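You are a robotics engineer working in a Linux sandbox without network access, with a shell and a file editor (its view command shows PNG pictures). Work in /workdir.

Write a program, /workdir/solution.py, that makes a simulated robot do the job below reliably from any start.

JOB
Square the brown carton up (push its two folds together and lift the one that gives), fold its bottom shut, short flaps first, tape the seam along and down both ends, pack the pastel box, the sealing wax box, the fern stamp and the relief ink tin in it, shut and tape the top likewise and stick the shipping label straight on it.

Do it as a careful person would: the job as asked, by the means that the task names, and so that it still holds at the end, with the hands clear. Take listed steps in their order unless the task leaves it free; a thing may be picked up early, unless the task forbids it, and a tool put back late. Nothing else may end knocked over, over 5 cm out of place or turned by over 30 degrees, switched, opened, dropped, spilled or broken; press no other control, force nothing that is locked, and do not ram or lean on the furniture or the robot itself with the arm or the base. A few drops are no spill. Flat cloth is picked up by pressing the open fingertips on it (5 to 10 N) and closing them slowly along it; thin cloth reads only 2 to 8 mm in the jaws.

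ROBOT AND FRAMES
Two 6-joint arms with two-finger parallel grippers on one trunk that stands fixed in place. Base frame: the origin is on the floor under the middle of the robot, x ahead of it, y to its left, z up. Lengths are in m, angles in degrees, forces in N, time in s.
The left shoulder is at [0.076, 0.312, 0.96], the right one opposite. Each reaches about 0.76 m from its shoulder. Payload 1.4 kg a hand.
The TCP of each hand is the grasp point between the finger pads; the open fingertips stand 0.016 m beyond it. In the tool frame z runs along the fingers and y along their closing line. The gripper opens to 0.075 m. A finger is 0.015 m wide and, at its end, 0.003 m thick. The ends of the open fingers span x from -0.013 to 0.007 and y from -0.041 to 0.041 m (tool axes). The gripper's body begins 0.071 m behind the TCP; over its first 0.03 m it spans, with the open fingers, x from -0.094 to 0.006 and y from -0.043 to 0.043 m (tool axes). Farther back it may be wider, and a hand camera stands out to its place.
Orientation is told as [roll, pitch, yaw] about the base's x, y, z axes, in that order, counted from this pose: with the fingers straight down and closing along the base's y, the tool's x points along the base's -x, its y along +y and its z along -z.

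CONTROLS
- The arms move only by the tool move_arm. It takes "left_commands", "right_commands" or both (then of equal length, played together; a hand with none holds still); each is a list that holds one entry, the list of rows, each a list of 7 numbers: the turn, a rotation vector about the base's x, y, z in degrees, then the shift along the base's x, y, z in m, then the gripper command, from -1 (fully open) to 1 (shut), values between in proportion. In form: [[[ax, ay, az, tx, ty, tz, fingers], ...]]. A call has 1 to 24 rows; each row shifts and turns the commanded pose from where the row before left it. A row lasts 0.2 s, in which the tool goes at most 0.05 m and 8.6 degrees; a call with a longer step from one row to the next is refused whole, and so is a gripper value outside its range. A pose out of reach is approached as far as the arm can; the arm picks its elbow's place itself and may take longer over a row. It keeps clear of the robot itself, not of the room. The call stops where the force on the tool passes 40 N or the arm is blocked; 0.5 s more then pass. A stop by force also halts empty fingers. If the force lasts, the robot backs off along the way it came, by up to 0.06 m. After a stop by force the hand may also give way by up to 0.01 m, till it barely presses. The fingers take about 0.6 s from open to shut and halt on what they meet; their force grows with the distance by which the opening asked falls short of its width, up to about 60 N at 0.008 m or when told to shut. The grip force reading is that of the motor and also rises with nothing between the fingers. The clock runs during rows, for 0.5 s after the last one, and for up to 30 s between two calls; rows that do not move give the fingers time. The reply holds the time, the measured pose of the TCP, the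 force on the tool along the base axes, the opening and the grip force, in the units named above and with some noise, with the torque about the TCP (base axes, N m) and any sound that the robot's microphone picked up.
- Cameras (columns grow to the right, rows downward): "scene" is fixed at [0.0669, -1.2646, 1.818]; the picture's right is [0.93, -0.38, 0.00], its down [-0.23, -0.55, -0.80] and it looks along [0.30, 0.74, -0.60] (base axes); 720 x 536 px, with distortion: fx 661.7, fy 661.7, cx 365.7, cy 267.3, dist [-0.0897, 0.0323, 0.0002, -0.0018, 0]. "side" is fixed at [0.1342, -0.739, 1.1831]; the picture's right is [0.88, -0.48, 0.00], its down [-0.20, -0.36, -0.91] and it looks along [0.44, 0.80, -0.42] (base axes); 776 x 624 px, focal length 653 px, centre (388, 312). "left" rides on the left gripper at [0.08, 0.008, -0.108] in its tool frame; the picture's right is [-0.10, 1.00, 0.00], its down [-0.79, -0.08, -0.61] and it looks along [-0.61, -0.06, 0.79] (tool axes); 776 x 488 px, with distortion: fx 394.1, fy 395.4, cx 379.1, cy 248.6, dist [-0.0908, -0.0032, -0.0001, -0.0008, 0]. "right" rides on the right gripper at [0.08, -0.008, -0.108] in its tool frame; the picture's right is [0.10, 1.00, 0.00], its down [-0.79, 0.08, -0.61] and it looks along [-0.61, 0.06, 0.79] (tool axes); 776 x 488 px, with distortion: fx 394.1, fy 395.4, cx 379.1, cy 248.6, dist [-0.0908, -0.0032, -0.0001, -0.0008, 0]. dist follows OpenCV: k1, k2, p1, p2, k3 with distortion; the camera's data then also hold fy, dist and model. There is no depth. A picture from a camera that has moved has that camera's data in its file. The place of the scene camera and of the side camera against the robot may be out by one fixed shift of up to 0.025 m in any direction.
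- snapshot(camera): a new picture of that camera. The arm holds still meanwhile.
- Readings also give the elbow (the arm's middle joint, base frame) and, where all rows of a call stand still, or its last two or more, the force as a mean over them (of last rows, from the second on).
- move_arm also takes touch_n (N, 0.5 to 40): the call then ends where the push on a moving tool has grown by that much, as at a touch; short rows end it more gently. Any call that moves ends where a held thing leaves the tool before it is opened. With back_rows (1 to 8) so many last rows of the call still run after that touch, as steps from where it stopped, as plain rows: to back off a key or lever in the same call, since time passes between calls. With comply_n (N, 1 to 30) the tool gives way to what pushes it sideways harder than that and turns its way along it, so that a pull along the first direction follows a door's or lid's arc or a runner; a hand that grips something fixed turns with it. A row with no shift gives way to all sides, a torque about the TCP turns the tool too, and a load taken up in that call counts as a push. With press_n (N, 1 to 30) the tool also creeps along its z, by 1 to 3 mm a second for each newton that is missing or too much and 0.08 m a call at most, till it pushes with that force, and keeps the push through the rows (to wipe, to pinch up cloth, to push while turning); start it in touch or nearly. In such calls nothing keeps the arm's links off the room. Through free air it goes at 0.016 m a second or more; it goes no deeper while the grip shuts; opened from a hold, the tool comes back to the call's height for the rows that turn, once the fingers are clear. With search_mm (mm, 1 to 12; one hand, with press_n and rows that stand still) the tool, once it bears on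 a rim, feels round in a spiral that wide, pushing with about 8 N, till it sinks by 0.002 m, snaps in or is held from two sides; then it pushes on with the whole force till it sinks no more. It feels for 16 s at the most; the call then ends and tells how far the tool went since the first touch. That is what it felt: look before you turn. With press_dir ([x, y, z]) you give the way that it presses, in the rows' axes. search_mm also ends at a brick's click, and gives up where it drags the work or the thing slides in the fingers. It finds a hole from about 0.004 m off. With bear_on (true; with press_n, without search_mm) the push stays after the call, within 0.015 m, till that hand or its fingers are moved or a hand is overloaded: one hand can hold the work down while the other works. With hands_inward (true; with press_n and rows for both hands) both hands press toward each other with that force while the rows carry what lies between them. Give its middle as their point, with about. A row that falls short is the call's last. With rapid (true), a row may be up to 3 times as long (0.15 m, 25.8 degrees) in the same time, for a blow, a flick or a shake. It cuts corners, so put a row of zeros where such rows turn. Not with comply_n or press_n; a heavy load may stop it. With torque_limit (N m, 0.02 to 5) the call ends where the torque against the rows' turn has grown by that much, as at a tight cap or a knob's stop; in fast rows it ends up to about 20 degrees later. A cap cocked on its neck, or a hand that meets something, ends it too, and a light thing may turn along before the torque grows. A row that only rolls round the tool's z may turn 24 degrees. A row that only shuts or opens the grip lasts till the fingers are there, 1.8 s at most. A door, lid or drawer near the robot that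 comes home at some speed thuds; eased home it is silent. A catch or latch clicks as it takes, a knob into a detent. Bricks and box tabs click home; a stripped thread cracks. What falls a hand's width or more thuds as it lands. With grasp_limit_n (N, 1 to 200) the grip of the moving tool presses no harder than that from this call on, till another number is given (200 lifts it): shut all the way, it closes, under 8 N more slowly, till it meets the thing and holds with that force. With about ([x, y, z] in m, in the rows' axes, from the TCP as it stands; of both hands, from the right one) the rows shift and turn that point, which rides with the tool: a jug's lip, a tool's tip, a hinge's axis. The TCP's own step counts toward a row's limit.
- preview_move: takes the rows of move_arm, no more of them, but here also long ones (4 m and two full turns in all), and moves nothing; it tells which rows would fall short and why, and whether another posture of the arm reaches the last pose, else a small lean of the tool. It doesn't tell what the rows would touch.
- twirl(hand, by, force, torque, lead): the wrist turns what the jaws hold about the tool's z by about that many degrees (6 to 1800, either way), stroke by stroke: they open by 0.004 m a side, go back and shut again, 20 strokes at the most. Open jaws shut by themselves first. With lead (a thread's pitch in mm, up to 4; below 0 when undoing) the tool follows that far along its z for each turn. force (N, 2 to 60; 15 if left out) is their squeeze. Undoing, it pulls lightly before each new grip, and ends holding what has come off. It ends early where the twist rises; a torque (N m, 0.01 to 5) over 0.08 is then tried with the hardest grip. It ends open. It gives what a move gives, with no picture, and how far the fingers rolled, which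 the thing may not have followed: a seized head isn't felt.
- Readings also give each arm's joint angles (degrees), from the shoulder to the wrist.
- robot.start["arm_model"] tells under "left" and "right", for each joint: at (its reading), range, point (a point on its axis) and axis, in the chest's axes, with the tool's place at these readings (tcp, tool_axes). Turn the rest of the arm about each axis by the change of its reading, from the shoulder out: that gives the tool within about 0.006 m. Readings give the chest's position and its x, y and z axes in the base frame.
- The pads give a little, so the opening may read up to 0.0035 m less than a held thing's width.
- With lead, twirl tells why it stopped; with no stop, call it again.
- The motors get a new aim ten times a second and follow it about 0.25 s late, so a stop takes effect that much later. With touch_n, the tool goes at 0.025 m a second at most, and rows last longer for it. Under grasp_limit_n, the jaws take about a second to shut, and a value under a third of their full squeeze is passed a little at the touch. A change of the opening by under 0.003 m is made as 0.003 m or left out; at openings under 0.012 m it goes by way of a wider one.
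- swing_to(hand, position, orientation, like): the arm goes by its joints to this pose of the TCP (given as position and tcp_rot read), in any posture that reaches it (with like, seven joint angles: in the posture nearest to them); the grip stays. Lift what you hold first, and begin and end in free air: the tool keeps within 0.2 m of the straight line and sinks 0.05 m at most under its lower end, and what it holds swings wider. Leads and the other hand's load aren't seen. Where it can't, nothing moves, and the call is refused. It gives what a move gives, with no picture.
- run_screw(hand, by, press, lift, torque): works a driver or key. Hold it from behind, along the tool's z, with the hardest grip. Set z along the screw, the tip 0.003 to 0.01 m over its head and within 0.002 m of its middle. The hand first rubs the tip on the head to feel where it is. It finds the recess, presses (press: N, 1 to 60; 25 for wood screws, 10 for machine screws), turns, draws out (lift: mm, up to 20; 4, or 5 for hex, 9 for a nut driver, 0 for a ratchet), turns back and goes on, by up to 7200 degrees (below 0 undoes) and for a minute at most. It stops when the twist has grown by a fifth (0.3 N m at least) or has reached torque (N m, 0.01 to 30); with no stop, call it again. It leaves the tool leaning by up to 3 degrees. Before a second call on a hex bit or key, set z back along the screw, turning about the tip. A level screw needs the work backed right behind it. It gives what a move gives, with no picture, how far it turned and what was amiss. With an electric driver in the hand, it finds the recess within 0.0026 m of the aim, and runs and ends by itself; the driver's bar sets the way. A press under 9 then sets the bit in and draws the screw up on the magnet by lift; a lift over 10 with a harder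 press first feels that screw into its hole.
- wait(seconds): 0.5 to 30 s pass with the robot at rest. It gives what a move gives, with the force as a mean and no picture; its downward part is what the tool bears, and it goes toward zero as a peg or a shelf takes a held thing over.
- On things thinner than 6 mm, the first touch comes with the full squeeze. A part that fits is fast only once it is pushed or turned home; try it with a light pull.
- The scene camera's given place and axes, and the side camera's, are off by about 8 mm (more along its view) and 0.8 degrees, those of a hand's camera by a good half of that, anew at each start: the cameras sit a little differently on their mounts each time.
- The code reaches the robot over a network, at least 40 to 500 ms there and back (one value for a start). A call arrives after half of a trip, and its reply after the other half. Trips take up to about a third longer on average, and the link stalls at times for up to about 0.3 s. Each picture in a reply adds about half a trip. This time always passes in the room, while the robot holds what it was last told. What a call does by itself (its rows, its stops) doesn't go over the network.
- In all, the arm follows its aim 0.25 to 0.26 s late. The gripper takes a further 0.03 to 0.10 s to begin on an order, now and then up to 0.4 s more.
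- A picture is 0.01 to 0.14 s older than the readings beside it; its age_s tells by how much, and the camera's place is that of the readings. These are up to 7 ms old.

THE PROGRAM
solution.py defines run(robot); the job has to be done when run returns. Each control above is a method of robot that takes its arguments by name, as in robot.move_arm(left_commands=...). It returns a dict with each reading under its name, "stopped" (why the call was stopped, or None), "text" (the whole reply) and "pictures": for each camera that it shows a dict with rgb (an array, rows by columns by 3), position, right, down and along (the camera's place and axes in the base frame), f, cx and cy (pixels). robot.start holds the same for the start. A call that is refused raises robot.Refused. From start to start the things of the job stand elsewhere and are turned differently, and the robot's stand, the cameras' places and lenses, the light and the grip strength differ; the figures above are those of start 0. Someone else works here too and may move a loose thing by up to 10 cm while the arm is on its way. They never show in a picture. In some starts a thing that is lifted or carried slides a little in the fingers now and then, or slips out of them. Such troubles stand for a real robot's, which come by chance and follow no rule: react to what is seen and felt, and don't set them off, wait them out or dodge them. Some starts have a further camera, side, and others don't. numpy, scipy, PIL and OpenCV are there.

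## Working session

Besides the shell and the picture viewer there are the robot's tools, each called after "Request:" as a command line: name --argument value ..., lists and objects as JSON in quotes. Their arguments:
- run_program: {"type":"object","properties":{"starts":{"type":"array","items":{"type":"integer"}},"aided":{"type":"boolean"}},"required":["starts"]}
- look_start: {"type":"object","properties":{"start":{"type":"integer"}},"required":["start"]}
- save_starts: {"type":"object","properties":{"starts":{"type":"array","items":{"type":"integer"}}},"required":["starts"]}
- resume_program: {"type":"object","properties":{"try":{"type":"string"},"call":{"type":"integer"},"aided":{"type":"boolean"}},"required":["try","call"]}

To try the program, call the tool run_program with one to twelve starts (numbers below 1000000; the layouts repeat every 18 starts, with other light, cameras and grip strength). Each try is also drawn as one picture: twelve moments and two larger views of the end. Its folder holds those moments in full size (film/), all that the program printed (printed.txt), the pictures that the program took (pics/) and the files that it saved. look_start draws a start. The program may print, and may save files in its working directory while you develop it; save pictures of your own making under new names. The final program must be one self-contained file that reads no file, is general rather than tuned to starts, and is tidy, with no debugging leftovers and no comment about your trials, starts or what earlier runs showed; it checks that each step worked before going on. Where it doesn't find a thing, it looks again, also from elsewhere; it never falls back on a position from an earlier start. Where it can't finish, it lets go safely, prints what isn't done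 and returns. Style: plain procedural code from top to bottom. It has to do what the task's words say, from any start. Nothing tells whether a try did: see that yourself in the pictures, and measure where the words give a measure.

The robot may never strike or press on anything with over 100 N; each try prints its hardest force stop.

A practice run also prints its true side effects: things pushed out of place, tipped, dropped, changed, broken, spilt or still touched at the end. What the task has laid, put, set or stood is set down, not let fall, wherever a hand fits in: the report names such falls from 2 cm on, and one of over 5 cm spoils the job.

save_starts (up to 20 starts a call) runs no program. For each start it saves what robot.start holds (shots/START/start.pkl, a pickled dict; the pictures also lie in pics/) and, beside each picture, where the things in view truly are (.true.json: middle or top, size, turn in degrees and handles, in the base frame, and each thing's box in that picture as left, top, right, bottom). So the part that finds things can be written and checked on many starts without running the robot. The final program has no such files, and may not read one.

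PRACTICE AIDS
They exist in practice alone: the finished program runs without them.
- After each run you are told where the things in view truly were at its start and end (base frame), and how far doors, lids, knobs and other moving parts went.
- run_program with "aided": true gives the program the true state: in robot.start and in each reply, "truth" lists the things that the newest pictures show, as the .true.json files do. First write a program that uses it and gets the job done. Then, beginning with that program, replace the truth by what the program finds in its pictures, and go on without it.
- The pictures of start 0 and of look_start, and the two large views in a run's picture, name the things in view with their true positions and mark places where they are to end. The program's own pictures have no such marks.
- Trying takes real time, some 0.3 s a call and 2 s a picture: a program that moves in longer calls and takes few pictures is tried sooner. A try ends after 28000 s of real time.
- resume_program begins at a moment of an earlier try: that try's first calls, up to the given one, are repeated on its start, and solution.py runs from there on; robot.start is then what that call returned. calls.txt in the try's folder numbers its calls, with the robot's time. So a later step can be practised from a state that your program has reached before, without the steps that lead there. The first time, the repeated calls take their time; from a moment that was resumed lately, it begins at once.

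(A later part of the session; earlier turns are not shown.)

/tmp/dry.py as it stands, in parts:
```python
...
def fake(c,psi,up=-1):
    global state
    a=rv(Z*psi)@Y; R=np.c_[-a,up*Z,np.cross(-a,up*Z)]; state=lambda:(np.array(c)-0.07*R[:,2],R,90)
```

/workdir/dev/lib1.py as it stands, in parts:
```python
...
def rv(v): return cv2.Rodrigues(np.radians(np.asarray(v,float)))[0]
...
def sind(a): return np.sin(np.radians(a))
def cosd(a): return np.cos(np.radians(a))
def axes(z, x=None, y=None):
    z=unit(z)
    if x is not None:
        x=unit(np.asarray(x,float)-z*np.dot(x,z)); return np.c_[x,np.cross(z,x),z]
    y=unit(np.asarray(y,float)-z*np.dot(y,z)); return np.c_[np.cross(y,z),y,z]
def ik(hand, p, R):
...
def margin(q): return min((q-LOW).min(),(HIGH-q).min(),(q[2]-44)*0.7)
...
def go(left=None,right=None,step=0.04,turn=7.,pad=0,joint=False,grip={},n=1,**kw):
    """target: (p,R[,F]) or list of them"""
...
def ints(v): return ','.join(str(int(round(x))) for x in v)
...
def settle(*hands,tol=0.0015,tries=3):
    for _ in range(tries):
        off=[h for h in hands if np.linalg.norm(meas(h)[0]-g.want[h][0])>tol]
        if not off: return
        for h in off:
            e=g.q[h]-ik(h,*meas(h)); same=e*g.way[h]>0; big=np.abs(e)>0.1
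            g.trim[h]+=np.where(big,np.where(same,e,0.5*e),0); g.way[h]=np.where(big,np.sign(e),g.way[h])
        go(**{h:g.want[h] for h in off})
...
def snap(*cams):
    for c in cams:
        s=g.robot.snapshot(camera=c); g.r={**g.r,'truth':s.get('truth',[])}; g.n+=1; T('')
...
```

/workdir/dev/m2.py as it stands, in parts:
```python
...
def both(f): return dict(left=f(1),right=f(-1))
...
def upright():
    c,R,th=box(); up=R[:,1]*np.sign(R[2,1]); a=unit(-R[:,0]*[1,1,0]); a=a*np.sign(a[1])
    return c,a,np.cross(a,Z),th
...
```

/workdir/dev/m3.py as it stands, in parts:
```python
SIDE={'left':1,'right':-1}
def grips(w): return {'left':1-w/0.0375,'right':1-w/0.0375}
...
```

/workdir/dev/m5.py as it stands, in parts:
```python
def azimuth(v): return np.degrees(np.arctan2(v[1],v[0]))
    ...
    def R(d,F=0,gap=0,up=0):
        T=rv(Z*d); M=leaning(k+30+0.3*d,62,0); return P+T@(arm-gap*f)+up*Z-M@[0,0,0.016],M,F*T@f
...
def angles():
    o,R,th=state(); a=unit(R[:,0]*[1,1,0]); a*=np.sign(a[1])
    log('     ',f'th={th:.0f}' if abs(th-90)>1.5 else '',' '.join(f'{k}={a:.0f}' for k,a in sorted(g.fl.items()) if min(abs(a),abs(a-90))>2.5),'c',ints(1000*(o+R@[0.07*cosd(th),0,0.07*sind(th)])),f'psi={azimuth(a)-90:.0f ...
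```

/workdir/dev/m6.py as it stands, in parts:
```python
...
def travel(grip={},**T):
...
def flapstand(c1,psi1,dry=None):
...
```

```bash
cd /workdir/dev; cat m4.py m5.py m6.py m7.py; cat e34.py; cat e33.py e32.py
```

```text
def gunlying():
    c=T('red tape gun'); gx=rv(Z*c['yaw'])@X; H=np.array(c['handles'][0]); log('gun',c)
    return H-0.06*gx,np.c_[gx,np.cross(Z,gx),Z]
NOLOAD=(0,np.zeros(3),np.array([0,0,0.014]))
ROLLER=np.array([0.295,-0.032,0]); HUB=np.array([0.19,0.025,0])
def grasp(o,M,al,flip,hx):
    Rg=axes(X*cosd(al)-Z*sind(al),y=flip*Y); pg=np.array([hx,0,-0.004]); p=o+M@pg; R=M@Rg
    go(right=(p+0.07*Z,R),grip={'right':-0.6},joint=True); settle('right',tol=0.003)
    go(right=(p,R),step=0.015); settle('right',tol=0.002)
    go(grip={'right':1},n=5)
    g.m['gun']=(pg,Rg); g.load['right']=(4.5,Rg.T@([0.175,0.015,0]-pg),Rg.T@(ROLLER-pg))
def held(o,M): pg,Rg=g.m['gun']; return o+M@pg,M@Rg
def release():
    g.load['right']=NOLOAD; go(right=g.want['right'],n=3); go(grip={'right':-0.6},n=4); go(right=(g.want['right'][0]+0.08*Z,None),step=0.02)
def lookgun():
    go(right=([0.45,-0.43,0.86],rv(-35*Z)@rpy([0,-5,0])),grip={'right':-0.6},joint=True); snap('right'); log([t['name'] for t in g.r['truth']])
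def takegun():
    lookgun()
    o,M=gunlying(); grasp(o,M,55,1,0.08)
    M1=rv(Z*52); o1=o+M@HUB-M1@HUB-0.07*X
    go(right=[held(o+0.02*Z,M),held(o1+0.02*Z,M1),held(o1,M1)],step=0.015,turn=5); release(); lookgun()
    o,M=gunlying(); grasp(o,M,70,-1,0.10)
    go(right=held(o+0.12*Z,M),step=0.02)
def gunpose(P,a,phi,F=(0,0,0)):
    gx=a*cosd(phi)-Z*sind(phi); gy=-a*sind(phi)-Z*cosd(phi); M=np.c_[gx,gy,np.cross(gx,gy)]
    return (*held(P-M@ROLLER,M),np.array(F,float))
def hold(s,x,F=0,up=0):
    c,a,f,th=upright(); R=rv(Z*(30 if s>0 else 0))@axes(-Z*cosd(52)-s*a*sind(52),x=s*a-Z*5); return c+(0.0525+up)*Z+x*a-R@[0.007,0,0.016],R,-F*Z
def rol():
    c,a,f,th=upright(); p,R=meas('right'); d=p+R@g.load['right'][2]-c; log('      roller',ints(1000*np.array([d@a,d@f,d[2]])),'F',ints(np.array([a,f,Z])@force('right')),[t for t in g.r.get('truth',[]) if 'tape' in t['name'] and 'gun' not in t['name']]); angles()
def trueroller():
    t=[t for t in g.r.get('truth',[]) if t['name']=='red tape gun']
    if not t or 'handles' not in t[0]: return None
    c,a,f,th=upright(); H=np.array(t[0]['handles'][0]); d=unit(np.array(t[0]['centre'])-H); n=unit(np.cross(d,np.cross(-f,d)))
    gx=rv(-n*10.5)@d; P=H+0.235*gx-0.032*np.cross(n,gx)-c
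    return ints(1000*np.array([P@a,P@f,P[2]])),round(np.degrees(np.arctan2(-gx[2],gx@a)))
def rol():
    c,a,f,th=upright(); p,R=meas('right'); d=p+R@g.load['right'][2]-c; log('      roller',ints(1000*np.array([d@a,d@f,d[2]])),trueroller(),'F',ints(np.array([a,f,Z])@force('right')),[t for t in g.r.get('truth',[]) if 'tape' in t['name'] and 'gun' not in t['name']] or ''); angles()
def rollerat():
    p,R=meas('right'); return p+R@g.load['right'][2]
def roll(P,a,phi,n=0*Z,N=0,step=0.006,**kw):
    b=g.m.setdefault('bias',np.zeros(3)); go(right=gunpose(P+b,a,phi,N*n),step=step,**kw)
    e=P-rollerat(); e-=n*(e@n); g.m['bias']=b+0.6*e; rol()
def corner(x,y,F=0,up=0):
    c,a,f,th=upright(); R=leaning(np.degrees(np.arctan2(f[1],f[0]))-50,55,0); return c+(0.0525+up)*Z+x*a+y*f-R@[0.007,0,0.016],R,-F*Z
def azimuth(v): return np.degrees(np.arctan2(v[1],v[0]))
def press(c,a,x,y,az,lean,F=0*Z,up=0):
    R=leaning(az,lean,0); return c+(0.0525+up)*Z+x*a+y*np.cross(a,Z)-R@[0.007,0,0.016],R,np.array(F,float)
def longfold():
    c,a,f,th=upright(); lean=52; off=0.014
    def pose(s,an): return rv(-s*a*np.interp(an,(0,50,90),(8,20,12) if s>0 else (-28,-5,0)))@axes(-Z*cosd(lean)-s*a*sind(lean),x=s*a-Z*5)
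    swing(lambda s:c+0.0507*Z-s*0.0718*f+s*off*a,lambda s,an:-s*f,pose,lambda an:np.interp(an,(10,40,60),(0.045,0.032,0.02)),86,0.054,lambda s,an:s*a*0.2*cosd(an))
    c,a,f,th=upright(); k=azimuth(f); L=lambda x,F=0,up=0:press(c,a,x,0,k-60,52,-F*Z,up); R=lambda x,F=0,up=0:press(c,a,x,0,k+90,52,-F*Z,up)
    go(left=L(off,6),right=R(-off,6),n=4,grip=grips(0.044)); angles()
    go(left=[L(off,0,0.015),L(0.04,0,0.015),L(0.04,8)],right=[R(-off,10)]*3,n=2); angles()
    go(right=[R(-off,0,0.01),R(-0.1,0,0.1)],n=2); angles()
def pivot(goal):
    c,a,f,th=upright(); k=azimuth(f); P=c+0.04*a; az0=azimuth(g.want['left'][1][:,2]); arm=-0.125*a-0.0735*f-0.015*Z
    def R(d,F=0,gap=0,up=0):
        T=rv(Z*d); M=leaning(k+30+0.3*d,62,0); return P+T@(arm-gap*f)+up*Z-M@[0,0,0.016],M,F*T@f
    def L(d,F): return press(P,a,0,0,az0+0.4*d,52,-8*Z-F*rv(Z*d)@f)
    travel(right=R(0,0,0.025),grip={"right":1}); go(right=R(0,2),step=0.008); angles()
    F=3
    for i in range(12):
        p,M=meas('right'); d=azimuth(p+M@[0,0,0.016]-P)-azimuth(arm); d=(d+180)%360-180; log('      turned',round(d))
        if d>goal-k-3: break
        e=min(d+12,goal-k); F=np.clip(force('right')@rv(Z*d)@f,3,7)
        go(right=[R((d+e)/2,F),R(e,F)],left=[L((d+e)/2,0.4*F),L(e,0.4*F)],step=0.006); angles()
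    go(right=R(d,0,0.02),left=L(d,0),n=3); go(right=R(d,0,0.04,0.15)); angles()
def takegun():
    lookgun()
    o,M=gunlying(); grasp(o,M,65,1,0.09)
    M1=rv(Z*62); o1=o+M@HUB-M1@HUB-0.10*X-0.01*Y
    go(right=[held(o+0.02*Z,M),held(o1+0.02*Z,M1),held(o1,M1)],step=0.015,turn=5); release(); lookgun()
    o,M=gunlying(); grasp(o,M,85,-1,0.10); g.m['park']=(o,M)
    go(right=held(o+0.12*Z,M),step=0.02)
def togun():
    c,a,f,th=upright()
    go(right=gunpose(c-0.17*a+0.05*Z-0.06*f,a,60),joint=True,step=0.03,turn=6); rol()
    roll(c-0.14*a,a,65,step=0.015); roll(c-0.13*a,a,65)
def tape():
    c,a,f,th=upright(); hold0=g.want['left']; k=azimuth(f)
    def on(x,z,phi,n=0*Z,N=0,**kw): roll(c+x*a+z*Z,a,phi,n,N,**kw)
    on(-0.115,0,65,a,2.5,step=0.004,left=(*hold0[:2],-9*Z-1*a))
    on(-0.115,0,65,a,5,n_=3,left=(*hold0[:2],-10*Z-2*a))
    on(-0.115,0.02,65,a,5); on(-0.115,0.038,65,a,5)
    on(-0.119,0.042,65,a,0,n_=3,left=hold0)
    c,a,f,th=upright()
    on(-0.122,0.058,65); on(-0.114,0.07,68); on(-0.088,0.07,70)
    on(-0.086,0.061,70,-Z,2); on(-0.082,0.060,70,-Z,5)
    on(-0.06,0.06,70,-Z,6); on(-0.03,0.06,70,-Z,6)
    az=azimuth(hold0[1][:,2])
    go(left=[press(c,a,0.04,0,az,48,up=0.005),press(c,a,0.05,0.01,az,52,up=0.03)]); angles()
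    go(left=press(c,a,0.04,0.06,k-136,68,up=0.03),grip={'left':1}); angles()
    L=lambda F,up=0:press(c,a,0.03,0.053,k-136,68,F,up)
    go(left=L(0*Z,0.012)); settle('left',tol=0.003); go(left=L(-9*Z),n=4); angles()
    for x,phi in ((0,75),(0.03,82),(0.06,90),(0.085,98)): on(x,0.06,phi,-Z,6)
    on(0.088,0.062,100,-Z,0,n_=3)
    on(0.095,0.072,115); on(0.112,0.072,130); snap('scene'); on(0.124,0.06,140); on(0.126,0.04,145); on(0.124,0.03,145); snap('side')
    on(0.117,0.028,145,-a,2.5,left=L(-10*Z+a)); on(0.116,0.025,145,-a,5,n_=3,left=L(-11*Z+2*a))
    on(0.116,0.004,145,-a,5)
    on(0.121,0.002,145,-a,0,n_=3,left=L(-9*Z))
    on(0.127,0.002,135); on(0.128,0.002,125); on(0.128,0.002,115); snap('side')
    on(0.15,0.0,115); on(0.15,0.09,115,step=0.015)
def roll(P,a,phi,n=0*Z,N=0,step=0.006,n_=1,**kw):
    b=g.m.setdefault('bias',np.zeros(3)); go(right=gunpose(P+b,a,phi,N*n),step=step,n=n_,turn=5,**kw)
    e=P-rollerat(); e-=n*(e@n); g.m['bias']=b+0.6*e; rol()
def angles():
    o,R,th=state(); a=unit(R[:,0]*[1,1,0]); a*=np.sign(a[1])
    log('     ',f'th={th:.0f}' if abs(th-90)>1.5 else '',' '.join(f'{k}={a:.0f}' for k,a in sorted(g.fl.items()) if min(abs(a),abs(a-90))>2.5),'c',ints(1000*(o+R@[0.07*cosd(th),0,0.07*sind(th)])),f'psi={azimuth(a)-90:.0f}',f'up={100*R[2,1]:.0f}' if abs(R[2,1])<0.998 else '')
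HAND=np.array([(0,0,0.006,0.01),(-0.008,0,-0.015,0.018),(-0.022,0,-0.04,0.03),(-0.07,0,-0.065,0.03),(-0.02,0.02,-0.08,0.03),(-0.02,-0.02,-0.08,0.03),(-0.068,0.02,-0.085,0.03),(-0.068,-0.02,-0.085,0.03),(-0.044,0,-0.125,0.035),(-0.044,0,-0.166,0.04),(0.03,0,-0.118,0.015),(0.085,0.012,-0.113,0.022),(0.085,-0.012,-0.113,0.022)])
GUN=np.array([(x,0,0,0.02) for x in (0.01,0.05,0.09,0.12)]+[(0.19+0.03*cosd(t),0.025+0.03*sind(t),0.005,0.034) for t in range(0,360,60)]+[(0.26,-0.02,0,0.03),(0.29,-0.028,0,0.025)])
def body(h,p,R):
    q=ik(h,p,R); P=chain(h,q)[2]; S=[np.r_[P[i]+s*(P[i+1]-P[i]),0.042] for i in (1,2) for s in np.arange(0,1,0.2)]+[np.r_[P[3],0.042]]
    return np.vstack([S,np.c_[p+HAND[:,:3]@R.T,HAND[:,3]]])
def gap(A,B): return (np.linalg.norm(A[:,None,:3]-B[None,:,:3],axis=2)-A[:,None,3]-B[None,:,3]).min()
def obstacles():
    o,R,th=state(); return list(panels(o,R,th,g.fl).values())+[(np.array([0.6,0,0.42]),np.eye(3),np.array([0.45,1,0.36]))]
def shape(h,p,R):
    S=body(h,p,R)
    if g.load[h][0]>2:
        pg,Rg=g.m['gun']; S=np.vstack([S,np.c_[p+(GUN[:,:3]-pg)@Rg@R.T,GUN[:,3]]])
    return S
def travel(grip={},**T):
    B=obstacles(); W={}
    for h,t in T.items():
        other='left' if h=='right' else 'right'; O=shape(other,*g.want[other][:2]) if other not in T else None
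        def clear(q):
            S=shape(h,*fk(h,q)); d=min((sdf(S[:,:3],*b)-S[:,3]).min() for b in B)
            return d if O is None else min(d,gap(S,O))
        qa,qb=ik(h,*g.want[h][:2]),ik(h,*t[:2]); ca,cb=clear(qa),clear(qb); best=None
        for da,db in sorted(itertools.product((0,6,12,20,30),repeat=2),key=sum):
            V=[qa,qa-[0,da,0,0,0,0],qb-[0,db,0,0,0,0],qb]; pa,pb=fk(h,qa)[0],t[0]
            Qs=[u+s*(v-u) for u,v in zip(V,V[1:]) for s in np.arange(0,1,1/max(1,np.abs(v-u).max()//5))]
            sc=min(clear(q)-min(0.04,ca-0.004+0.15*np.linalg.norm(fk(h,q)[0]-pa),cb-0.004+0.15*np.linalg.norm(fk(h,q)[0]-pb)) for q in Qs)
            if best is None or sc>best[0]: best=(sc,V,da,db)
            if sc>=0: break
        log('      travel',h,f'{best[0]*1000:.0f}',best[2:]); W[h]=[fk(h,q) for q in best[1][1:3]]+[t]
    go(**W,joint=True,grip=grip)
def pinch(s,Q,psi,pitch,beta,rho,yaw,F=0,gap=0):
    a=rv(Z*yaw)@Y; r=np.cross(a,Z)*cosd(pitch)-Z*sind(pitch); z=-s*a*cosd(beta)+r*sind(beta)
    R=axes(z,x=-s*a*sind(beta)-r*cosd(beta))@rv(s*rho*Z); a=rv(Z*psi)@Y; n=-s*a@R
    return Q+s*(0.1085+gap)*a-R@[0.007*np.clip(n[0]*4,-1,1),0.003*np.clip(n[1]*4,-1,1),0.016],R,-s*F*a
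def carry(stations,F=6):
    """stations: (grip point, yaw, roll away)"""
    B=obstacles()[:-1]; K={}; Q0,psi0,_=stations[0]; H=hull(); H=H[H[:,2]<-0.03]
    back=[rv(Z*psi0)@rv(-Y*gam)@rv(-Z*psi) for Q,psi,gam in stations]; mean=(psi0+stations[-1][1])/2
    for h,s in SIDE.items():
        def score(p0,*k):
            P=[pinch(s,Q,psi,p0+gam*0.93,*k) for Q,psi,gam in stations[::3]]; m=min(margin(ik(h,*p[:2])) for p in P)
            if m<0: return m-100
            W=[p[0]+H@p[1].T for p in P]; S=np.vstack([Q0+(w-st[0])@M.T for w,st,M in zip(W,stations[::3],back[::3])])
            d=min(sdf(S,*b).min() for b in B); low=np.vstack(W)[:,2].min()-0.76
            return min(m,14)+1000*min(d,0.012)+1000*min(low,0.005)+0.02*m
        K[s]=max(itertools.product(range(3,60,8),(30,42,54),(0,30,60,90),(0,mean/2,mean)),key=lambda k:score(*k)); log('   fit',h,K[s],round(score(*K[s])))
    sink={1:0,-1:0}
    def at(st,F=0,gap=0,up=0): return both(lambda s:pinch(s,st[0]+up*Z,st[1],K[s][0]+st[2]*0.93,*K[s][1:],F,gap-sink[s]))
    def path(steps,**kw): go(left=[s['left'] for s in steps],right=[s['right'] for s in steps],**kw); angles()
    def feel(psi):
        for h,s in SIDE.items(): sink[s]+=(g.want[h][0]-meas(h)[0])@rv(Z*psi)@Y*s
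        log('      sink',ints(1000*np.array(list(sink.values()))))
    travel(**at(stations[0],0,0.025,0.03),grip=grips(0)); path([at(stations[0],0,0.012)]); settle('left','right',tol=0.003)
    for d in (0.002,-0.004,-0.008,-0.008):
        path([at(stations[0],0,d)],step=0.004); e=sum((meas(h)[0]-g.want[h][0])@rv(Z*psi0)@Y*s for h,s in SIDE.items())
        if d<-0.005 and e>0.008: break
    feel(psi0); path([at(stations[0],3)],n=3); feel(psi0); path([at(stations[0],F)],n=5)
    for a,b in zip(stations,stations[1:]):
        k=int(max(abs(b[2]-a[2])/8,abs(b[1]-a[1])/8,1))
        path([at([u+(v-u)*x for u,v in zip(a,b)],F) for x in np.arange(1,k+1)/k],step=0.012,turn=4)
    path([at(b,F,0,-0.008)],n=3); path([at(b),at(b,0,0.012)],n=4); path([at(b,0,0.025,0.02)])
def tumble(c,psi,h0,c1,psi1,h1,q,top):
    """q: grip point (away, up) from the middle; h0,h1: height of the middle before and after"""
    out=[]
    for k,gam,h in ((0,0,h0),(0,0,h0+0.03),(0.2,15,top),(0.5,45,top+0.005),(0.8,75,top),(1,90,h1+0.02),(1,90,h1)):
        p=psi+(psi1-psi)*k; a=rv(Z*p)@Y; m=c+(c1-c)*k; m[2]=0.72+h
        out.append((m+rv(a*gam)@(q[0]*np.cross(a,Z)+q[1]*Z),p,gam))
    carry(out,9)
def standup(c1,psi1):
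    c,R,th=box(); u=unit(R[:,0]*[1,1,0]); psi=azimuth(u)+90
    tumble(c+0.01*cosd(th)*u,psi,0.0735,c1,psi1,0.121,(0,0.01),0.158)
def flapstand(c1,psi1,dry=None):
    c,R,th=box() if dry is None else dry; u=unit(R[:,0]*[1,1,0]); psi0=np.degrees(np.arctan2(u[0],-u[1]))
    def at(k,lift=0,back=0):
        u=rv(Z*(psi0+(psi1-psi0)*min(1,1.5*k)))@-Y; R=rv(-u*90*k)@np.c_[u,np.cross(Z,u),Z]
        m=c+(c1-c)*k; m[2]=0.72+0.122*sind(90*k)+0.0735*cosd(90*k)+lift
        slack=s0*max(0,1-k*4)-s1*max(0,k*4-3); Rt=rv(-X*slack)@axes(Y*cosd(a)+X*sind(a),y=Z)
        return m+R@(np.array([0.07*cosd(th)+x,-0.122+0.016,0.0718])-back*(Y+0.7*X)),R@Rt
    C=[]
    for a,x,s0,s1 in itertools.product((30,40,50,55),(-0.085,-0.06,-0.03,0),(0,6,12,18),(0,6,12)):
        C.append((min(10,*[margin(ik('left',*p)) for p in (at(0,0,0.055),at(0),at(0.5,0.012),at(0.75,0.012),at(1,0.012),at(1,0,0.05))])-0.2*(s0+s1)-abs(a-40)*0.02+10*x,a,x,s0,s1))
    if dry: return max(C)
    log(max(C)); _,a,x,s0,s1=max(C)
    travel(right=(np.array([0.34,-0.34,0.98]),rpy([0,-20,0])),grip={'right':1})
    travel(left=at(0,0,0.055),grip={'left':-0.3}); settle('left',tol=0.003)
    go(left=at(0),step=0.015); angles()
    go(grip={'left':1},n=4); angles()
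    if g.r['left_grip_width']<0.0003: log('empty?')
    for ks in ((0.1,0.2,0.33),(0.5,0.66),(0.8,0.9,1)):
        go(left=[at(k,0.012) for k in ks],step=0.025,turn=6); angles()
    go(left=at(1,-0.002),step=0.005); angles()
    go(grip={'left':-0.3},n=4); angles()
    go(left=at(1,0,0.05)); angles()
def swing(hinge,out,pose,width,goal,rad=0.057,ahead=11):
    """both hands push a flap each, with the shut fingertips or with the pad of the outer finger"""
    def normal(s,an): return out(s,an)*cosd(an)+Z*sind(an)
    def local(s,R,w,an): return np.array([np.clip(-0.03*normal(s,an)@R[:,0],-0.012,0.007),round(R[:,1]@out(s,0))*w/2,0.016])
    def at(s,an,w,gap=0,up=0,F=0):
        r=Z*cosd(an)-out(s,an)*sind(an); n=normal(s,an); R=pose(s,an)
        gap+=0.02*max(0,R[:,2]@n)
        return hinge(s)+rad*r+(0.00175+gap)*n+up*Z-R@local(s,R,w[s],an),R,-F*n
    def jaws(w): return {h:1-w[s]/0.0375 for h,s in SIDE.items()}
    w=width(0)
    if g.m.get('dry'):
        for an in (0,30,60,90,120,150):
            if an<goal+10: print(an,[(round(margin(ik(h,*at(s,an,width(an),0,0.04*(an==0))[:2]))),ints(ik(h,*at(s,an,width(an))[:2]))) for h,s in SIDE.items()],round(1000*gap(*[body(h,*at(s,an,width(an))[:2]) for h,s in SIDE.items()])))
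        raise Fail('dry')
    travel(**both(lambda s:at(s,0,w,0.015,0.04)),grip=jaws(w)); settle('left','right',tol=0.003)
    go(**both(lambda s:at(s,0,w,0.012)),step=0.01); settle('left','right',tol=0.003); angles()
    go(**both(lambda s:at(s,5,w,F=3)),step=0.006); angles()
    last={1:0,-1:0}
    for i in range(24):
        A={}; F={}
        for h,s in SIDE.items():
            p,R=meas(h); d=p+R@local(s,R,g.r[h+'_grip_width'],last[s])-hinge(s); o=out(s,30)
            A[s]=np.degrees(np.arctan2(-d@o,d[2]))+2; F[s]=np.clip(-force(h)@(o*cosd(A[s])+Z*sind(A[s])),2,11)
        log('      est',ints(A.values()),ints(F.values()))
        if min(A.values())>goal-7 or (min(A.values())>125 and all(A[s]-last[s]<1.5 for s in A)): break
        step=ahead*(1 if min(A.values())<40 else 1.5)
        B={s:min(goal,A[s]+step,min(A.values())+step+8) for s in A}; w=width(min(A.values()))
        go(**both(lambda s:at(s,B[s],w,F=F[s]*np.interp(A[s]-last[s],(3,step),(1.1,0.85)))),step=0.008,n=2,grip=jaws(w)); angles(); last=A
        if abs(g.th-90)>25: raise Fail('sheared')
    else: raise Fail('flap stuck')
    return at,w
def shortfold():
    c,a,f,th=upright(); o,Rc,th=state(); e=unit(Rc@parts(th)['right'][1]*[1,1,0]); e*=np.sign(e@f); m=np.cross(Z,e)
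    out=lambda s,an:s*unit(a+(m-a)*np.clip(1-an/40,0,1))
    def pose(s,an):
        mm=s*out(s,an); ee=np.cross(mm,Z); lean=np.interp(an,(20,90),(42,28))
        return rv(-s*Z*np.interp(an,(60,115),(0,50)))@rv(-s*ee*np.interp(an,(0,60,115),(8,16,4)))@axes(-Z*cosd(lean)+ee*sind(lean),y=mm)
    at,w=swing(lambda s:c+0.0467*Z+s*0.1068*a+0.012*e,out,pose,lambda an:dict.fromkeys((1,-1),np.interp(an,(45,65,95),(0.05,0.04,0))),152)
    g.r=g.robot.wait(seconds=15); angles()
    go(**both(lambda s:at(s,110,w,up=0.045)),step=0.02); angles()
    go(**both(lambda s:(at(s,110,w,up=0.11)[0]+s*0.02*a,leaning(-s*60,50,0)))); angles()
def longfold():
    c,a,f,th=upright(); off=0.008
    def pose(s,an):
        if s<0: return leaning(azimuth(f),58,0)
        return rv(a*np.interp(an,(0,50,90),(8,20,12)))@leaning(azimuth(-a),52,0)
    at,w=swing(lambda s:c+0.0507*Z+s*0.0718*f+s*off*a,lambda s,an:s*f,pose,lambda an:{1:np.interp(an,(10,40,60),(0.045,0.032,0.02)),-1:np.interp(an,(40,70),(0.06,0.01))},84,0.059)
    g.r=g.robot.wait(seconds=8); angles()
    go(**{h:[(meas(h)[0]+up*Z+s*0.2*up*f,g.want[h][1]) for up in (0.01,0.07)] for h,s in SIDE.items()},step=0.015); angles()

def turn(c1,psi1):
    c,a,f,th=upright(); psi0=azimuth(f); o,R,th=state(); P=panels(o,R,th,g.fl); H=hull(0.03); C=[]
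    def at(k,side,x,lean,back=0,lift=0):
        psi=psi0+(psi1-psi0)*k; m=c+(c1-c)*k; m[2]=c[2]; R=leaning(psi-90,lean,0)
        return m+rv(Z*psi)@[side*0.0718,x,0.106+lift]-back*unit(R[:,2]-Z),R
    for k in itertools.product((1,-1),(-0.03,0,0.03),(30,40,50)):
        p,R=at(0,*k); d=min(sdf(p+H@R.T,*b).min() for n,b in P.items() if n[0] in 'lr')
        C.append((min(15,*[margin(ik('left',*at(s,*k,b))) for s in (0,0.5,1) for b in (0,0.05)])+min(d,0.015)*2000-abs(k[1])*30,k))
    log(max(C)); k=max(C)[1]
    travel(left=at(0,*k,0.05),grip={'left':0}); settle('left',tol=0.003)
    go(left=at(0,*k),step=0.015); go(grip={'left':1},n=4); angles()
    go(left=[at(s,*k,0,0.006) for s in (0,0.25,0.5,0.75,1)],step=0.02,turn=5); angles()
    go(left=at(1,*k),n=2); go(grip={'left':0},n=4); go(left=at(1,*k,0.06)); angles()
def shut():
    c,a,f,th=upright(); az=azimuth(-a)
    def L(an,F,up=0):
        w=np.interp(an,(45,70),(0.07,0.044)); return dict(left=press(c,a,0.04,0,az,48,-F*Z,(0.0718-w/2)/np.tan(np.radians(an))+up),grip={'left':1-w/0.0375})
    travel(**L(45,0,0.035)); settle('left',tol=0.003)
    for an,F in ((50,2),(62,5),(75,8),(90,10),(90,11)): go(**L(an,F),step=0.008,n=3); angles()
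def gunlying():
    c=[t for t in g.r.get('truth',[]) if t['name']=='red tape gun']
    if not c and 'park' in g.m: return g.m['park']
    if not c:
        c=[dict(yaw=7,handles=[[0.496,-0.437,0.749]])]
    c=c[0]; gx=rv(Z*c['yaw'])@X; H=np.array(c['handles'][0]); log('gun',c['yaw'],H)
    return H-0.06*gx,np.c_[gx,np.cross(Z,gx),Z]
def takegun():
    go(right=([0.42,-0.43,0.88],rpy([0,-10,0])),grip={'right':-0.6},joint=True)
    o,M=gunlying(); grasp(o,M,65,1,0.09)
    M1=rv(Z*62); o1=o+M@HUB-M1@HUB-0.10*X+0.01*Y
    go(right=[held(o+0.02*Z,M),held(o1+0.02*Z,M1),held(o1,M1)],step=0.015,turn=5); release(); g.m['park']=(o1,M1)
    o,M=gunlying(); grasp(o,M,80,-1,0.10); g.m['park']=(o,M)
    go(right=held(o+0.12*Z,M),step=0.02)

def togun():
    c,a,f,th=upright()
    go(right=gunpose(c-0.16*a+0.05*Z-0.04*f,a,56),joint=True,step=0.03,turn=6); rol()
    roll(c-0.135*a,a,52,step=0.015)
def tape():
    c,a,f,th=upright(); hold0=g.want['left']; k=azimuth(f)
    def on(x,z,phi,n=0*Z,N=0,**kw): roll(c+x*a+z*Z,a,phi,n,N,**kw)
    on(-0.119,0,52,a,2,step=0.004,left=(*hold0[:2],-11*Z-2*a))
    on(-0.119,0,52,a,4.5,n_=3,left=(*hold0[:2],-12*Z-4*a))
    on(-0.119,0.02,52,a,4.5); on(-0.119,0.036,52,a,4.5)
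    on(-0.122,0.04,52,a,0,n_=3,left=hold0)
    on(-0.128,0.06,58); on(-0.116,0.075,64); on(-0.086,0.074,70)
    on(-0.084,0.064,70,-Z,2); on(-0.08,0.063,70,-Z,5)
    on(-0.03,0.063,70,-Z,5)
    az=azimuth(hold0[1][:,2])
    go(left=[press(c,a,0.04,0,az,48,up=0.005),press(c,a,0.05,0.01,az,52,up=0.03)]); angles()
    go(left=press(c,a,0.05,0.06,k-146,72,up=0.03),grip={'left':1}); angles()
    L=lambda F,up=0:press(c,a,0.045,0.053,k-146,72,F,up)
    go(left=L(0*Z,0.012)); settle('left',tol=0.003); go(left=L(-8*Z),n=4); angles()
    for x,phi in ((0.03,82),(0.082,98)): on(x,0.063,phi,-Z,5)
    on(0.085,0.065,100,-Z,0,n_=3)
    on(0.095,0.074,115); on(0.116,0.072,132); snap('scene'); on(0.129,0.055,145); on(0.128,0.032,147); snap('side')
    on(0.119,0.028,147,-a,2,left=L(-10*Z+2*a)); on(0.119,0.025,147,-a,4.5,n_=3,left=L(-11*Z+4*a))
    on(0.119,0.002,147,-a,4.5)
    on(0.122,0.0,147,-a,0,n_=3,left=L(-9*Z))
    on(0.129,0.0,135); on(0.131,0.0,125); on(0.133,0.0,115); snap('side')
    on(0.15,0.0,115); on(0.15,0.09,115,step=0.015)
    go(left=L(0*Z,0.005),n=3); go(left=press(c,a,0.08,0.12,k-146,65,up=0.06)); on(0,0.13,80,step=0.03); snap('left')
def gundown():
    o,M=g.m['park']; g.m['bias']=np.zeros(3)
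    c,a,f,th=upright(); go(right=gunpose(c-0.16*a-0.06*f+0.11*Z,a,72),step=0.03,turn=6)
    go(right=held(o+0.11*Z,M),joint=True,step=0.03,turn=6); go(right=held(o+0.02*Z,M),step=0.025); go(right=held(o-0.002*Z,M),step=0.006); release()
def tips(h,P,n,beta,pitch,rho,F=0,gap=0):
    """n: outward normal of the wall"""
    s=SIDE[h]; r=np.cross(s*n,Z)*cosd(pitch)-Z*sind(pitch); z=-n*cosd(beta)+r*sind(beta)
    R=axes(z,x=-n*sind(beta)-r*cosd(beta))@rv(s*rho*Z); m=-n@R
    return P+gap*n-R@[np.clip(m[0]*0.03,-0.012,0.007),0.003*np.clip(m[1]*4,-1,1),0.016],R,-F*n
def main():
    gundown(); c,a,f,th=upright(); P=c+0.015*Z
    for K in ({'left':(40,35,115),'right':(30,90,180)},{'left':(38,30,75),'right':(35,85,100)}):
        at=lambda F,gap=0,up=0:{h:tips(h,P+up*Z+s*0.0735*f,s*f,*K[h],F,gap) for h,s in SIDE.items()}
        log('note',[(round(margin(ik(h,*t[:2]))),ints(ik(h,*t[:2]))) for h,t in at(0).items()])
        travel(**at(0,0.03,0.03),grip=grips(0)); go(**at(0,0.012)); settle('left','right',tol=0.003)
        go(**at(2),step=0.004,n=4); go(**at(6),n=5); angles(); go(**at(6,0,0.03),step=0.008); angles()
        for F in (5,4,3,2.5,2,1.5,1):
            go(**at(F,0,0.03),n=2); log('   F',F); angles()
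            if upright()[0][2]<0.845: break
        go(**at(0,0.03,0.03)); c,a,f,th=upright(); P=c+0.015*Z
def main():
    travel(right=(np.array([0.34,-0.36,0.98]),rpy([0,-20,0])),grip={'right':1})
    turn(np.array([0.45,-0.10,0]),52); longfold(); takegun(); shut(); togun(); tape(); snap('scene')
def main():
    takegun(); togun(); tape(); snap('scene')
```

```bash
cd /workdir; cat /tmp/dry.py; grep -n "348" runs/055_start0/calls.txt | head -3; cat dev/r dev/pics; cat dev/m3.py | head -8; grep -h "psi=" runs/047_start0/log.txt | head -12
```

```text
import sys; exec(open('/workdir/solution.py').read())
g.m={'dry':1}; g.logf=sys.stdout; g.fl={}; g.load={'left':NOLOAD,'right':NOLOAD}
def fake(c,psi,up=-1):
    global state
    a=rv(Z*psi)@Y; R=np.c_[-a,up*Z,np.cross(-a,up*Z)]; state=lambda:(np.array(c)-0.07*R[:,2],R,90)
154:154 348.0 s move_arm
#!/bin/bash
cd /workdir; dev/lg "${1:-.}" $2 | sed -E 's/TEXT \[.heard: ([a-z, ]+).\]/<\1>/g; s/  +/ /g' | cut -c1-170
#!/bin/bash
# dev/pics [run] [scale] [cols]: contact sheet of the program's pictures (without the start ones)
r=${1:-$(ls -d /workdir/runs/* | tail -1)}
python3 /workdir/dev/sheet.py $(ls $r/pics/*.png | grep -v /000_ | tail -${4:-16}) -c ${3:-4} -s ${2:-0.55} -o /workdir/view/b.jpg
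SIDE={'left':1,'right':-1}
def grips(w): return {'left':1-w/0.0375,'right':1-w/0.0375}
def swing(hinge,out,pose,width,goal,rad=0.056,bias=lambda s,an:0,ahead=11):
    """both hands push a flap each with the pad of the outer finger; hinge(s), out(s,angle), pose(s,angle)"""
    def local(s,R,w): return np.array([0.004,np.sign(R[:,1]@out(s,0))*w/2,0.016])
    def at(s,an,w,gap=0,up=0,F=0):
        o=out(s,an); r=Z*cosd(an)-o*sind(an); n=o*cosd(an)+Z*sind(an); R=pose(s,an)
        gap+=0.02*max(0,R[:,2]@n)
      th=82  c 553,-74,793 psi=-26 up=-0
      th=79 bb=-6 c 554,-77,795 psi=-27 up=-4
      th=79 bb=-4 c 529,-85,838 psi=-10 up=-47
      th=77 bb=-4 c 508,-97,861 psi=7 up=-81
      th=69  c 467,-108,844 psi=9 
      th=69  c 469,-108,844 psi=9 
      th=69  c 468,-110,841 psi=10 
      th=69  c 469,-110,841 psi=10 
      th=69  c 468,-110,841 psi=10 
      th=70 lb=6 rb=7 c 469,-108,842 psi=11 
      th=70 lb=7 rb=9 c 469,-108,841 psi=11 
      th=70 lb=8 rb=11 c 469,-108,841 psi=11 
```

```bash
cd /workdir; cat > dev/m8.py <<'EOF'
def clamp(s,P,psi,lean,F=0,gap=0,tilt=28):
    """the pad of the open hand's outer finger on an end wall; P: middle between the two hands"""
    a=rv(Z*psi)@Y; r=np.cross(a,Z)*sind(lean)-Z*cosd(lean); R=axes(r*cosd(tilt)-s*a*sind(tilt),y=a)
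    return P+s*(0.1085+gap)*a-R@[0,s*0.0375,0.016],R,-s*F*a
def topple(c1,psi1,dry=False,lean0=70,lean1=15):
    c,a,f,th=upright(); psi0=azimuth(f); q=np.array([-0.048,0,0.030]); foot=np.array([0.0718,0,-0.122])
    end=c1+rv(Z*psi1)@rv(Y*90)@foot; end[2]=0.72
    def station(k,gam,lift,lean):
        psi=psi0+(psi1-psi0)*k; start=c+rv(Z*psi0)@foot; edge=start+(end-start)*k+lift*Z
        return edge+rv(Z*psi)@rv(Y*gam)@(q-foot),psi,lean0+(lean1-lean0)*lean
    S=[station(*k) for k in ((0,0,0,0),(0.05,15,0.004,0.15),(0.3,35,0.012,0.4),(0.65,50,0.012,0.7),(1,60,0.01,0.9),(1,65,-0.002,1),(1,78,-0.002,1),(1,90,0,1))]
    if dry: return [[round(margin(ik(h,*clamp(s,*st)[:2]))) for st in S] for h,s in SIDE.items()],S
    shift=np.zeros(3)
    def at(st,F=0,gap=0,up=0): return both(lambda s:clamp(s,st[0]+up*Z+shift,*st[1:],F,gap))
    travel(**at(S[0],0,0.025,0.03),grip=grips(0.075)); go(**at(S[0],0,0.012)); settle('left','right',tol=0.003); angles()
    go(**at(S[0],2),step=0.004,n=4); go(**at(S[0],5),n=4); angles()
    for u,v in zip(S,S[1:]):
        go(**at(v,5),step=0.012,turn=4); angles()
    go(**at(v,5,0,-0.004),n=2); go(**at(v),n=4); angles(); go(**at(v,0,0.015,0.01)); go(**at(v,0,0.03,0.05)); angles()
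EOF
cat > dev/e35.py <<'EOF'
def main():
    topple(np.array([0.52,-0.10,0]),-22); snap('scene'); flapstand(np.array([0.46,-0.10,0]),5); snap('scene')
EOF
dev/b e35; cat > /tmp/t.py <<'EOF'
exec(open('/tmp/dry.py').read())
fake((0.462,-0.102,0.841),50)
for l0,l1 in ((70,15),(55,5),(60,25)):
  for c1 in ((0.52,-0.1),(0.56,-0.07),(0.48,-0.1)):
    m,S=topple(np.array([*c1,0]),-22,True,l0,l1); print(l0,l1,c1,m)
for st in S: print(st[0],ints(st[1:]),[ints(ik(h,*clamp(s,*st)[:2])) for h,s in SIDE.items()])
print('flapstand')
for psi in (-45,-30,-15,0):
  for y in (-0.2,-0.1,0):
    a=rv(Z*psi)@Y; R=np.c_[-a,np.cross(a,Z),Z]
    print(psi,y,[round(flapstand(np.array([0.46,-0.1,0]),5,(np.array([x,y,0.793]),R,90))[0]) for x in (0.44,0.48,0.52,0.56,0.6)])
EOF
python3 /tmp/t.py
```

```text
70 15 (0.52, -0.1) [[11, 24, 50, 36, -1, -21, -21, -21], [16, 25, 39, 39, 46, 42, 38, 35]]
70 15 (0.56, -0.07) [[11, 24, 49, 33, -21, -21, -21, -21], [16, 25, 37, 33, 38, 33, 28, 24]]
70 15 (0.48, -0.1) [[11, 24, 51, 41, 14, 1, -21, -21], [16, 25, 42, 44, 53, 49, 46, 43]]
55 5 (0.52, -0.1) [[19, 33, 44, 25, -21, -21, -21, -21], [28, 25, 25, 27, 39, 34, 29, 25]]
55 5 (0.56, -0.07) [[19, 33, 44, 21, -21, -21, -21, -21], [28, 24, 22, 19, 30, 24, 18, 12]]
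55 5 (0.48, -0.1) [[19, 33, 45, 31, -9, -21, -21, -21], [28, 25, 28, 33, 46, 42, 38, 35]]
60 25 (0.52, -0.1) [[17, 31, 49, 40, 15, 6, -13, -21], [24, 30, 37, 43, 52, 50, 46, 44]]
60 25 (0.56, -0.07) [[17, 31, 49, 37, 5, -12, -21, -21], [24, 30, 35, 37, 44, 41, 37, 34]]
60 25 (0.48, -0.1) [[17, 31, 50, 44, 25, 19, 10, 0], [24, 30, 40, 48, 48, 51, 53, 51]]
[ 0.431 -0.139  0.871] 50,60 ['70,48,70,58,154,101', '-6,36,92,48,26,-70']
[ 0.448 -0.103  0.901] 46,55 ['64,31,90,37,147,84', '0,32,89,42,32,-52']
[ 0.456 -0.054  0.925] 28,46 ['48,9,115,11,120,52', '8,19,101,25,49,-18']
[ 0.456 -0.05   0.921] 3,36 ['31,13,107,16,84,27', '14,8,112,20,69,10']
[ 0.433 -0.081  0.91 ] -22,28 ['29,31,80,37,65,7', '18,-5,127,20,85,34']
[ 0.448 -0.087  0.891] -22,25 ['28,39,71,42,65,6', '15,1,124,19,81,33']
[ 0.482 -0.101  0.867] -22,25 ['28,50,58,45,65,6', '11,10,120,14,79,30']
[ 0.508 -0.111  0.84 ] -22,25 ['28,61,44,48,64,6', '8,18,117,10,78,28']
flapstand
-45 -0.2 [7, 7, 7, 7, 7]
-45 -0.1 [2, 4, 4, 4, 4]
-45 0 [-8, -9, -9, -7, -7]
-30 -0.2 [4, 5, 6, 7, 7]
-30 -0.1 [4, 6, 6, 7, 7]
-30 0 [-3, 0, -1, 5, 5]
-15 -0.2 [1, 3, 4, 5, 6]
-15 -0.1 [-12, -7, 0, 4, 5]
-15 0 [-7, 3, 4, 5, 6]
0 -0.2 [4, 4, 4, 5, 6]
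0 -0.1 [-4, -3, -1, 3, 3]
0 0 [-24, -18, -12, -6, -1]
```

```bash
cd /workdir; sed -i 's/tilt=28/tilt=33/; s/q=np.array(\[-0.048,0,0.030\])/q=np.array([-0.05,0,0.028])/' dev/m8.py; dev/b e35; cat > /tmp/t.py <<'EOF'
exec(open('/tmp/dry.py').read())
fake((0.462,-0.102,0.841),50)
for psi in (-25,-10,0):
  for y in (-0.2,-0.15,-0.1):
    a=rv(Z*psi)@Y; R=np.c_[-a,np.cross(a,Z),Z]
    print(psi,y,[(np.min(topple(np.array([x,y,0]),psi,True,70,28)[0]),round(flapstand(np.array([0.46,-0.1,0]),5,(np.array([x,y,0.793]),R,90))[0])) for x in (0.44,0.47,0.5,0.53)])
EOF
python3 /tmp/t.py | sed 's/np.int64//g'
```

```text
-25 -0.2 [((-5), 1), ((-21), 4), ((-21), 4), ((-21), 6)]
-25 -0.15 [((9), -1), ((-5), 4), ((-21), 4), ((-21), 5)]
-25 -0.1 [((15), 3), ((7), 4), ((-12), 4), ((-21), 6)]
-10 -0.2 [((15), 3), ((8), 3), ((-5), 3), ((-21), 4)]
-10 -0.15 [((15), -4), ((15), -2), ((9), 1), ((-6), 3)]
-10 -0.1 [((15), -11), ((15), -8), ((15), -4), ((6), -2)]
0 -0.2 [((15), 4), ((15), 4), ((9), 4), ((-3), 5)]
0 -0.15 [((15), 1), ((15), 3), ((15), 3), ((10), 3)]
0 -0.1 [((15), -4), ((15), -3), ((15), -3), ((15), 0)]
```

```bash
cd /workdir; sed -i 's/lean0=70,lean1=15/lean0=70,lean1=26/' dev/m8.py; cat > dev/e35.py <<'EOF'
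def main():
    topple(np.array([0.49,-0.17,0]),-2); snap('scene'); flapstand(np.array([0.46,-0.10,0]),5); snap('scene')
EOF
dev/b e35
```

```text
(no output)
```

Request:
resume_program --try "055_start0" --call 154 --aided true

```text
start 0: the program ran to its end; ended at 417 s after 34 calls; force stops 0; side effects: none; picture: runs/056_start0/film.png
truly, at the start (base frame, m): brown carton middle [0.54, -0.063, 0.722], turned -111.0 degrees; pastel box middle [0.405, 0.252, 0.731], turned -26.0 degrees; brown carton inside top [0.498, -0.047, 0.793], turned -111.0 degrees; sealing wax box middle [0.414, 0.148, 0.73], turned -4.0 degrees; fern stamp middle [0.572, 0.229, 0.732], turned -149.0 degrees; relief ink tin middle [0.535, 0.124, 0.737], turned 62.0 degrees; shipping label middle [0.703, 0.185, 0.795], turned -78.0 degrees; brown carton back bottom flap middle [0.409, -0.163, 0.731], turned to 0.0 degrees (shut 90.0, open 0.0); brown carton front bottom flap middle [0.459, -0.032, 0.722], turned to 0.0 degrees (shut 90.0, open 0.0); brown carton right bottom flap middle [0.4, -0.197, 0.724], turned to -0.0 degrees (shut 90.0, open 0.0); brown carton left bottom flap middle [0.476, -0.001, 0.728], turned to 0.0 degrees (shut 90.0, open 0.0); brown carton back wall middle [0.489, -0.194, 0.731], turned to 178.0 degrees (shut 90.0, open 0.0); brown carton right wall middle [0.477, -0.227, 0.724], turned to 2.0 degrees (shut 90.0, open 0.0); brown carton left wall middle [0.553, -0.031, 0.728], turned to 2.0 degrees (shut 90.0, open 0.0); brown carton back top flap middle [0.57, -0.225, 0.731], turned to 0.0 degrees (shut 90.0, open 0.0); brown carton right top flap middle [0.554, -0.256, 0.724], turned to -0.0 degrees (shut 90.0, open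 0.0)
truly, at the end (base frame, m): brown carton middle [0.563, -0.077, 0.772], turned -90.0 degrees; pastel box middle [0.405, 0.252, 0.731], turned -26.0 degrees; sealing wax box middle [0.414, 0.148, 0.73], turned -4.0 degrees; shipping label middle [0.703, 0.185, 0.795], turned -78.0 degrees; brown carton front top flap middle [0.564, -0.077, 0.859], turned to -0.9 degrees (shut 90.0, open 0.0); brown carton left top flap middle [0.491, 0.028, 0.855], turned to 0.0 degrees (shut 90.0, open 0.0); brown carton back top flap middle [0.42, -0.08, 0.859], turned to 1.0 degrees (shut 90.0, open 0.0); brown carton right top flap middle [0.492, -0.185, 0.855], turned to -0.0 degrees (shut 90.0, open 0.0); brown carton left wall middle [0.49, 0.028, 0.773], turned to 89.1 degrees (shut 90.0, open 0.0); brown carton back wall middle [0.419, -0.08, 0.773], turned to 90.9 degrees (shut 90.0, open 0.0); brown carton left bottom flap middle [0.491, -0.007, 0.726], turned to 89.8 degrees (shut 90.0, open 0.0); brown carton right wall middle [0.492, -0.185, 0.773], turned to 89.1 degrees (shut 90.0, open 0.0); brown carton front bottom flap middle [0.527, -0.077, 0.722], turned to 90.1 degrees (shut 90.0, open 0.0); brown carton back bottom flap middle [0.455, -0.08, 0.722], turned to 89.9 degrees (shut 90.0, open 0.0); brown carton right bottom flap middle [0.491, -0.15, 0.726], turned to 89.8 degrees (shut 90.0, open 0.0); red tape gun middle [0.51, -0.421, 0.749], turned 65.0 degrees
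truly, parts that move: brown carton back bottom flap turns from 90 (shut) to 0 (open) degrees: 0 at the start, 0 to 90.1 on the way, 89.9 at the end; brown carton front bottom flap turns from 90 (shut) to 0 (open) degrees: 0 at the start, 0 to 90.2 on the way, 90.1 at the end; brown carton right bottom flap turns from 90 (shut) to 0 (open) degrees: -0 at the start, -0 to 89.9 on the way, 89.8 at the end; brown carton left bottom flap turns from 90 (shut) to 0 (open) degrees: 0 at the start, 0 to 89.9 on the way, 89.8 at the end; brown carton back wall turns from 90 (shut) to 0 (open) degrees: 178 at the start, 90.9 to 178 on the way, 90.9 at the end; brown carton right wall turns from 90 (shut) to 0 (open) degrees: 2 at the start, 2 to 89.1 on the way, 89.1 at the end; brown carton left wall turns from 90 (shut) to 0 (open) degrees: 2 at the start, 2 to 89.1 on the way, 89.1 at the end; brown carton back top flap turns from 90 (shut) to 0 (open) degrees: 0 at the start, 0 to 1.6 on the way, 1 at the end
```

```bash
cd /workdir; dev/r
```

```text
/workdir/runs/056_start0
resumed /workdir/runs/055_start0/hist.pkl 348.0 348.0 travel left 10 (6, 12) travel right 2 (0, 0)
t356.9 L e-3,6,-2/1 F1,-1,0 R e-2,-1,-2/1 F0,1,0
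t358.1 L e-1,3,2/0 F0,0,0 R e0,-3,2/0 F1,2,-1
t359.4 L e0,0,-1/0 F0,0,0 R e-1,0,-3/0 F1,1,-1
t360.7 R e-2,1,-2/1 F1,1,-1 c 462,-102,841 psi=49 
t362.5 L e0,-1,-1/0 F2,-1,0 R e-1,1,-3/1 F-1,2,-1
t364.4 L e1,-1,-1/0 F4,-3,-1 R e-1,2,-2/1 F-4,4,0 c 463,-101,842 psi=49 
t366.4 L e1,-1,-2/1 F3,-3,0 R e-4,1,-2/1 F-3,4,0 c 474,-81,859 psi=46 up=-95
t368.4 L e-1,-3,0/1 F3,-3,0 R e-4,4,-2/1 F-2,3,0 c 465,-81,873 psi=33 up=-64
t370.7 L e-3,-5,1/1 F1,-3,1 R e-5,5,0/2 F-1,3,0 c 461,-108,870 psi=16 up=-62
t372.8 L e-6,-7,1/2 F0,-3,1 R e-2,5,2/2 F1,4,-1 c 440,-167,860 psi=-1 up=-52
t374.5 L e-3,-7,4/2 F-1,-3,1 R e-2,6,1/2 F0,4,-1 c 455,-166,842 psi=-2 up=-49
t376.3 L e-6,-6,1/2 F-1,-2,2 R e-3,6,-1/2 F1,4,0 c 475,-166,818 psi=-3 up=-23
t378.1 L e-7,-7,2/1 F0,-3,1 R e-5,7,-2/2 F1,4,0 c 493,-166,796 psi=-3 up=-3
t379.6 L e-5,-7,5/1 F0,-4,0 R e-3,7,0/1 F0,4,0
t381.4 L e-2,0,4/1 F1,-1,-1 R e-3,2,-3/1 F0,-1,1 c 495,-167,794 psi=-3 up=-0
t382.7 L e-2,1,-3/1 F0,0,0 R e-1,-2,-3/0 F0,0,0
t384.2 L e-1,1,-3/1 F0,0,0 R e0,-1,-1/0 F0,0,0 c 495,-167,793 psi=-3 up=0((2.714642129012274), 50, -0.03, 18, 12) travel right 4 (0, 0)
t388.4 R e3,0,0/1 F-1,0,1 travel left 4 (6, 20)
t396.4 L e-2,2,2/0 F2,-2,-1
t397.7 L e-1,1,-4/1 F2,-2,-1
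t398.9 L e1,-1,3/1 F1,-1,0
t400.1 L e-1,0,-1/0 F1,0,0
t402.1 L e0,2,0/0 F2,-2,-1 c 495,-167,794 psi=-3 up=0
t404.2 L e6,-4,27/5 F1,-2,-4 ft=-13 c 495,-171,794 psi=-2 up=2
t406.6 L e-4,4,-13/2 F2,-2,0 c 470,-131,826 psi=1 up=52
t408.8 L e-4,5,-11/2 F-1,1,2 c 459,-108,857 psi=5 up=87
t410.9 L e-2,4,-6/1 F-1,0,2 c 475,-86,833 psi=5 up=98
t412.5 L e-2,4,-8/2 F0,0,2 c 474,-85,818 psi=5 up=98
t414.5 L e-2,4,-8/2 F0,0,2 c 491,-78,773 psi=0 
t416.1 L e-2,2,2/0 F0,-1,0 c 491,-78,773 psi=0 
```

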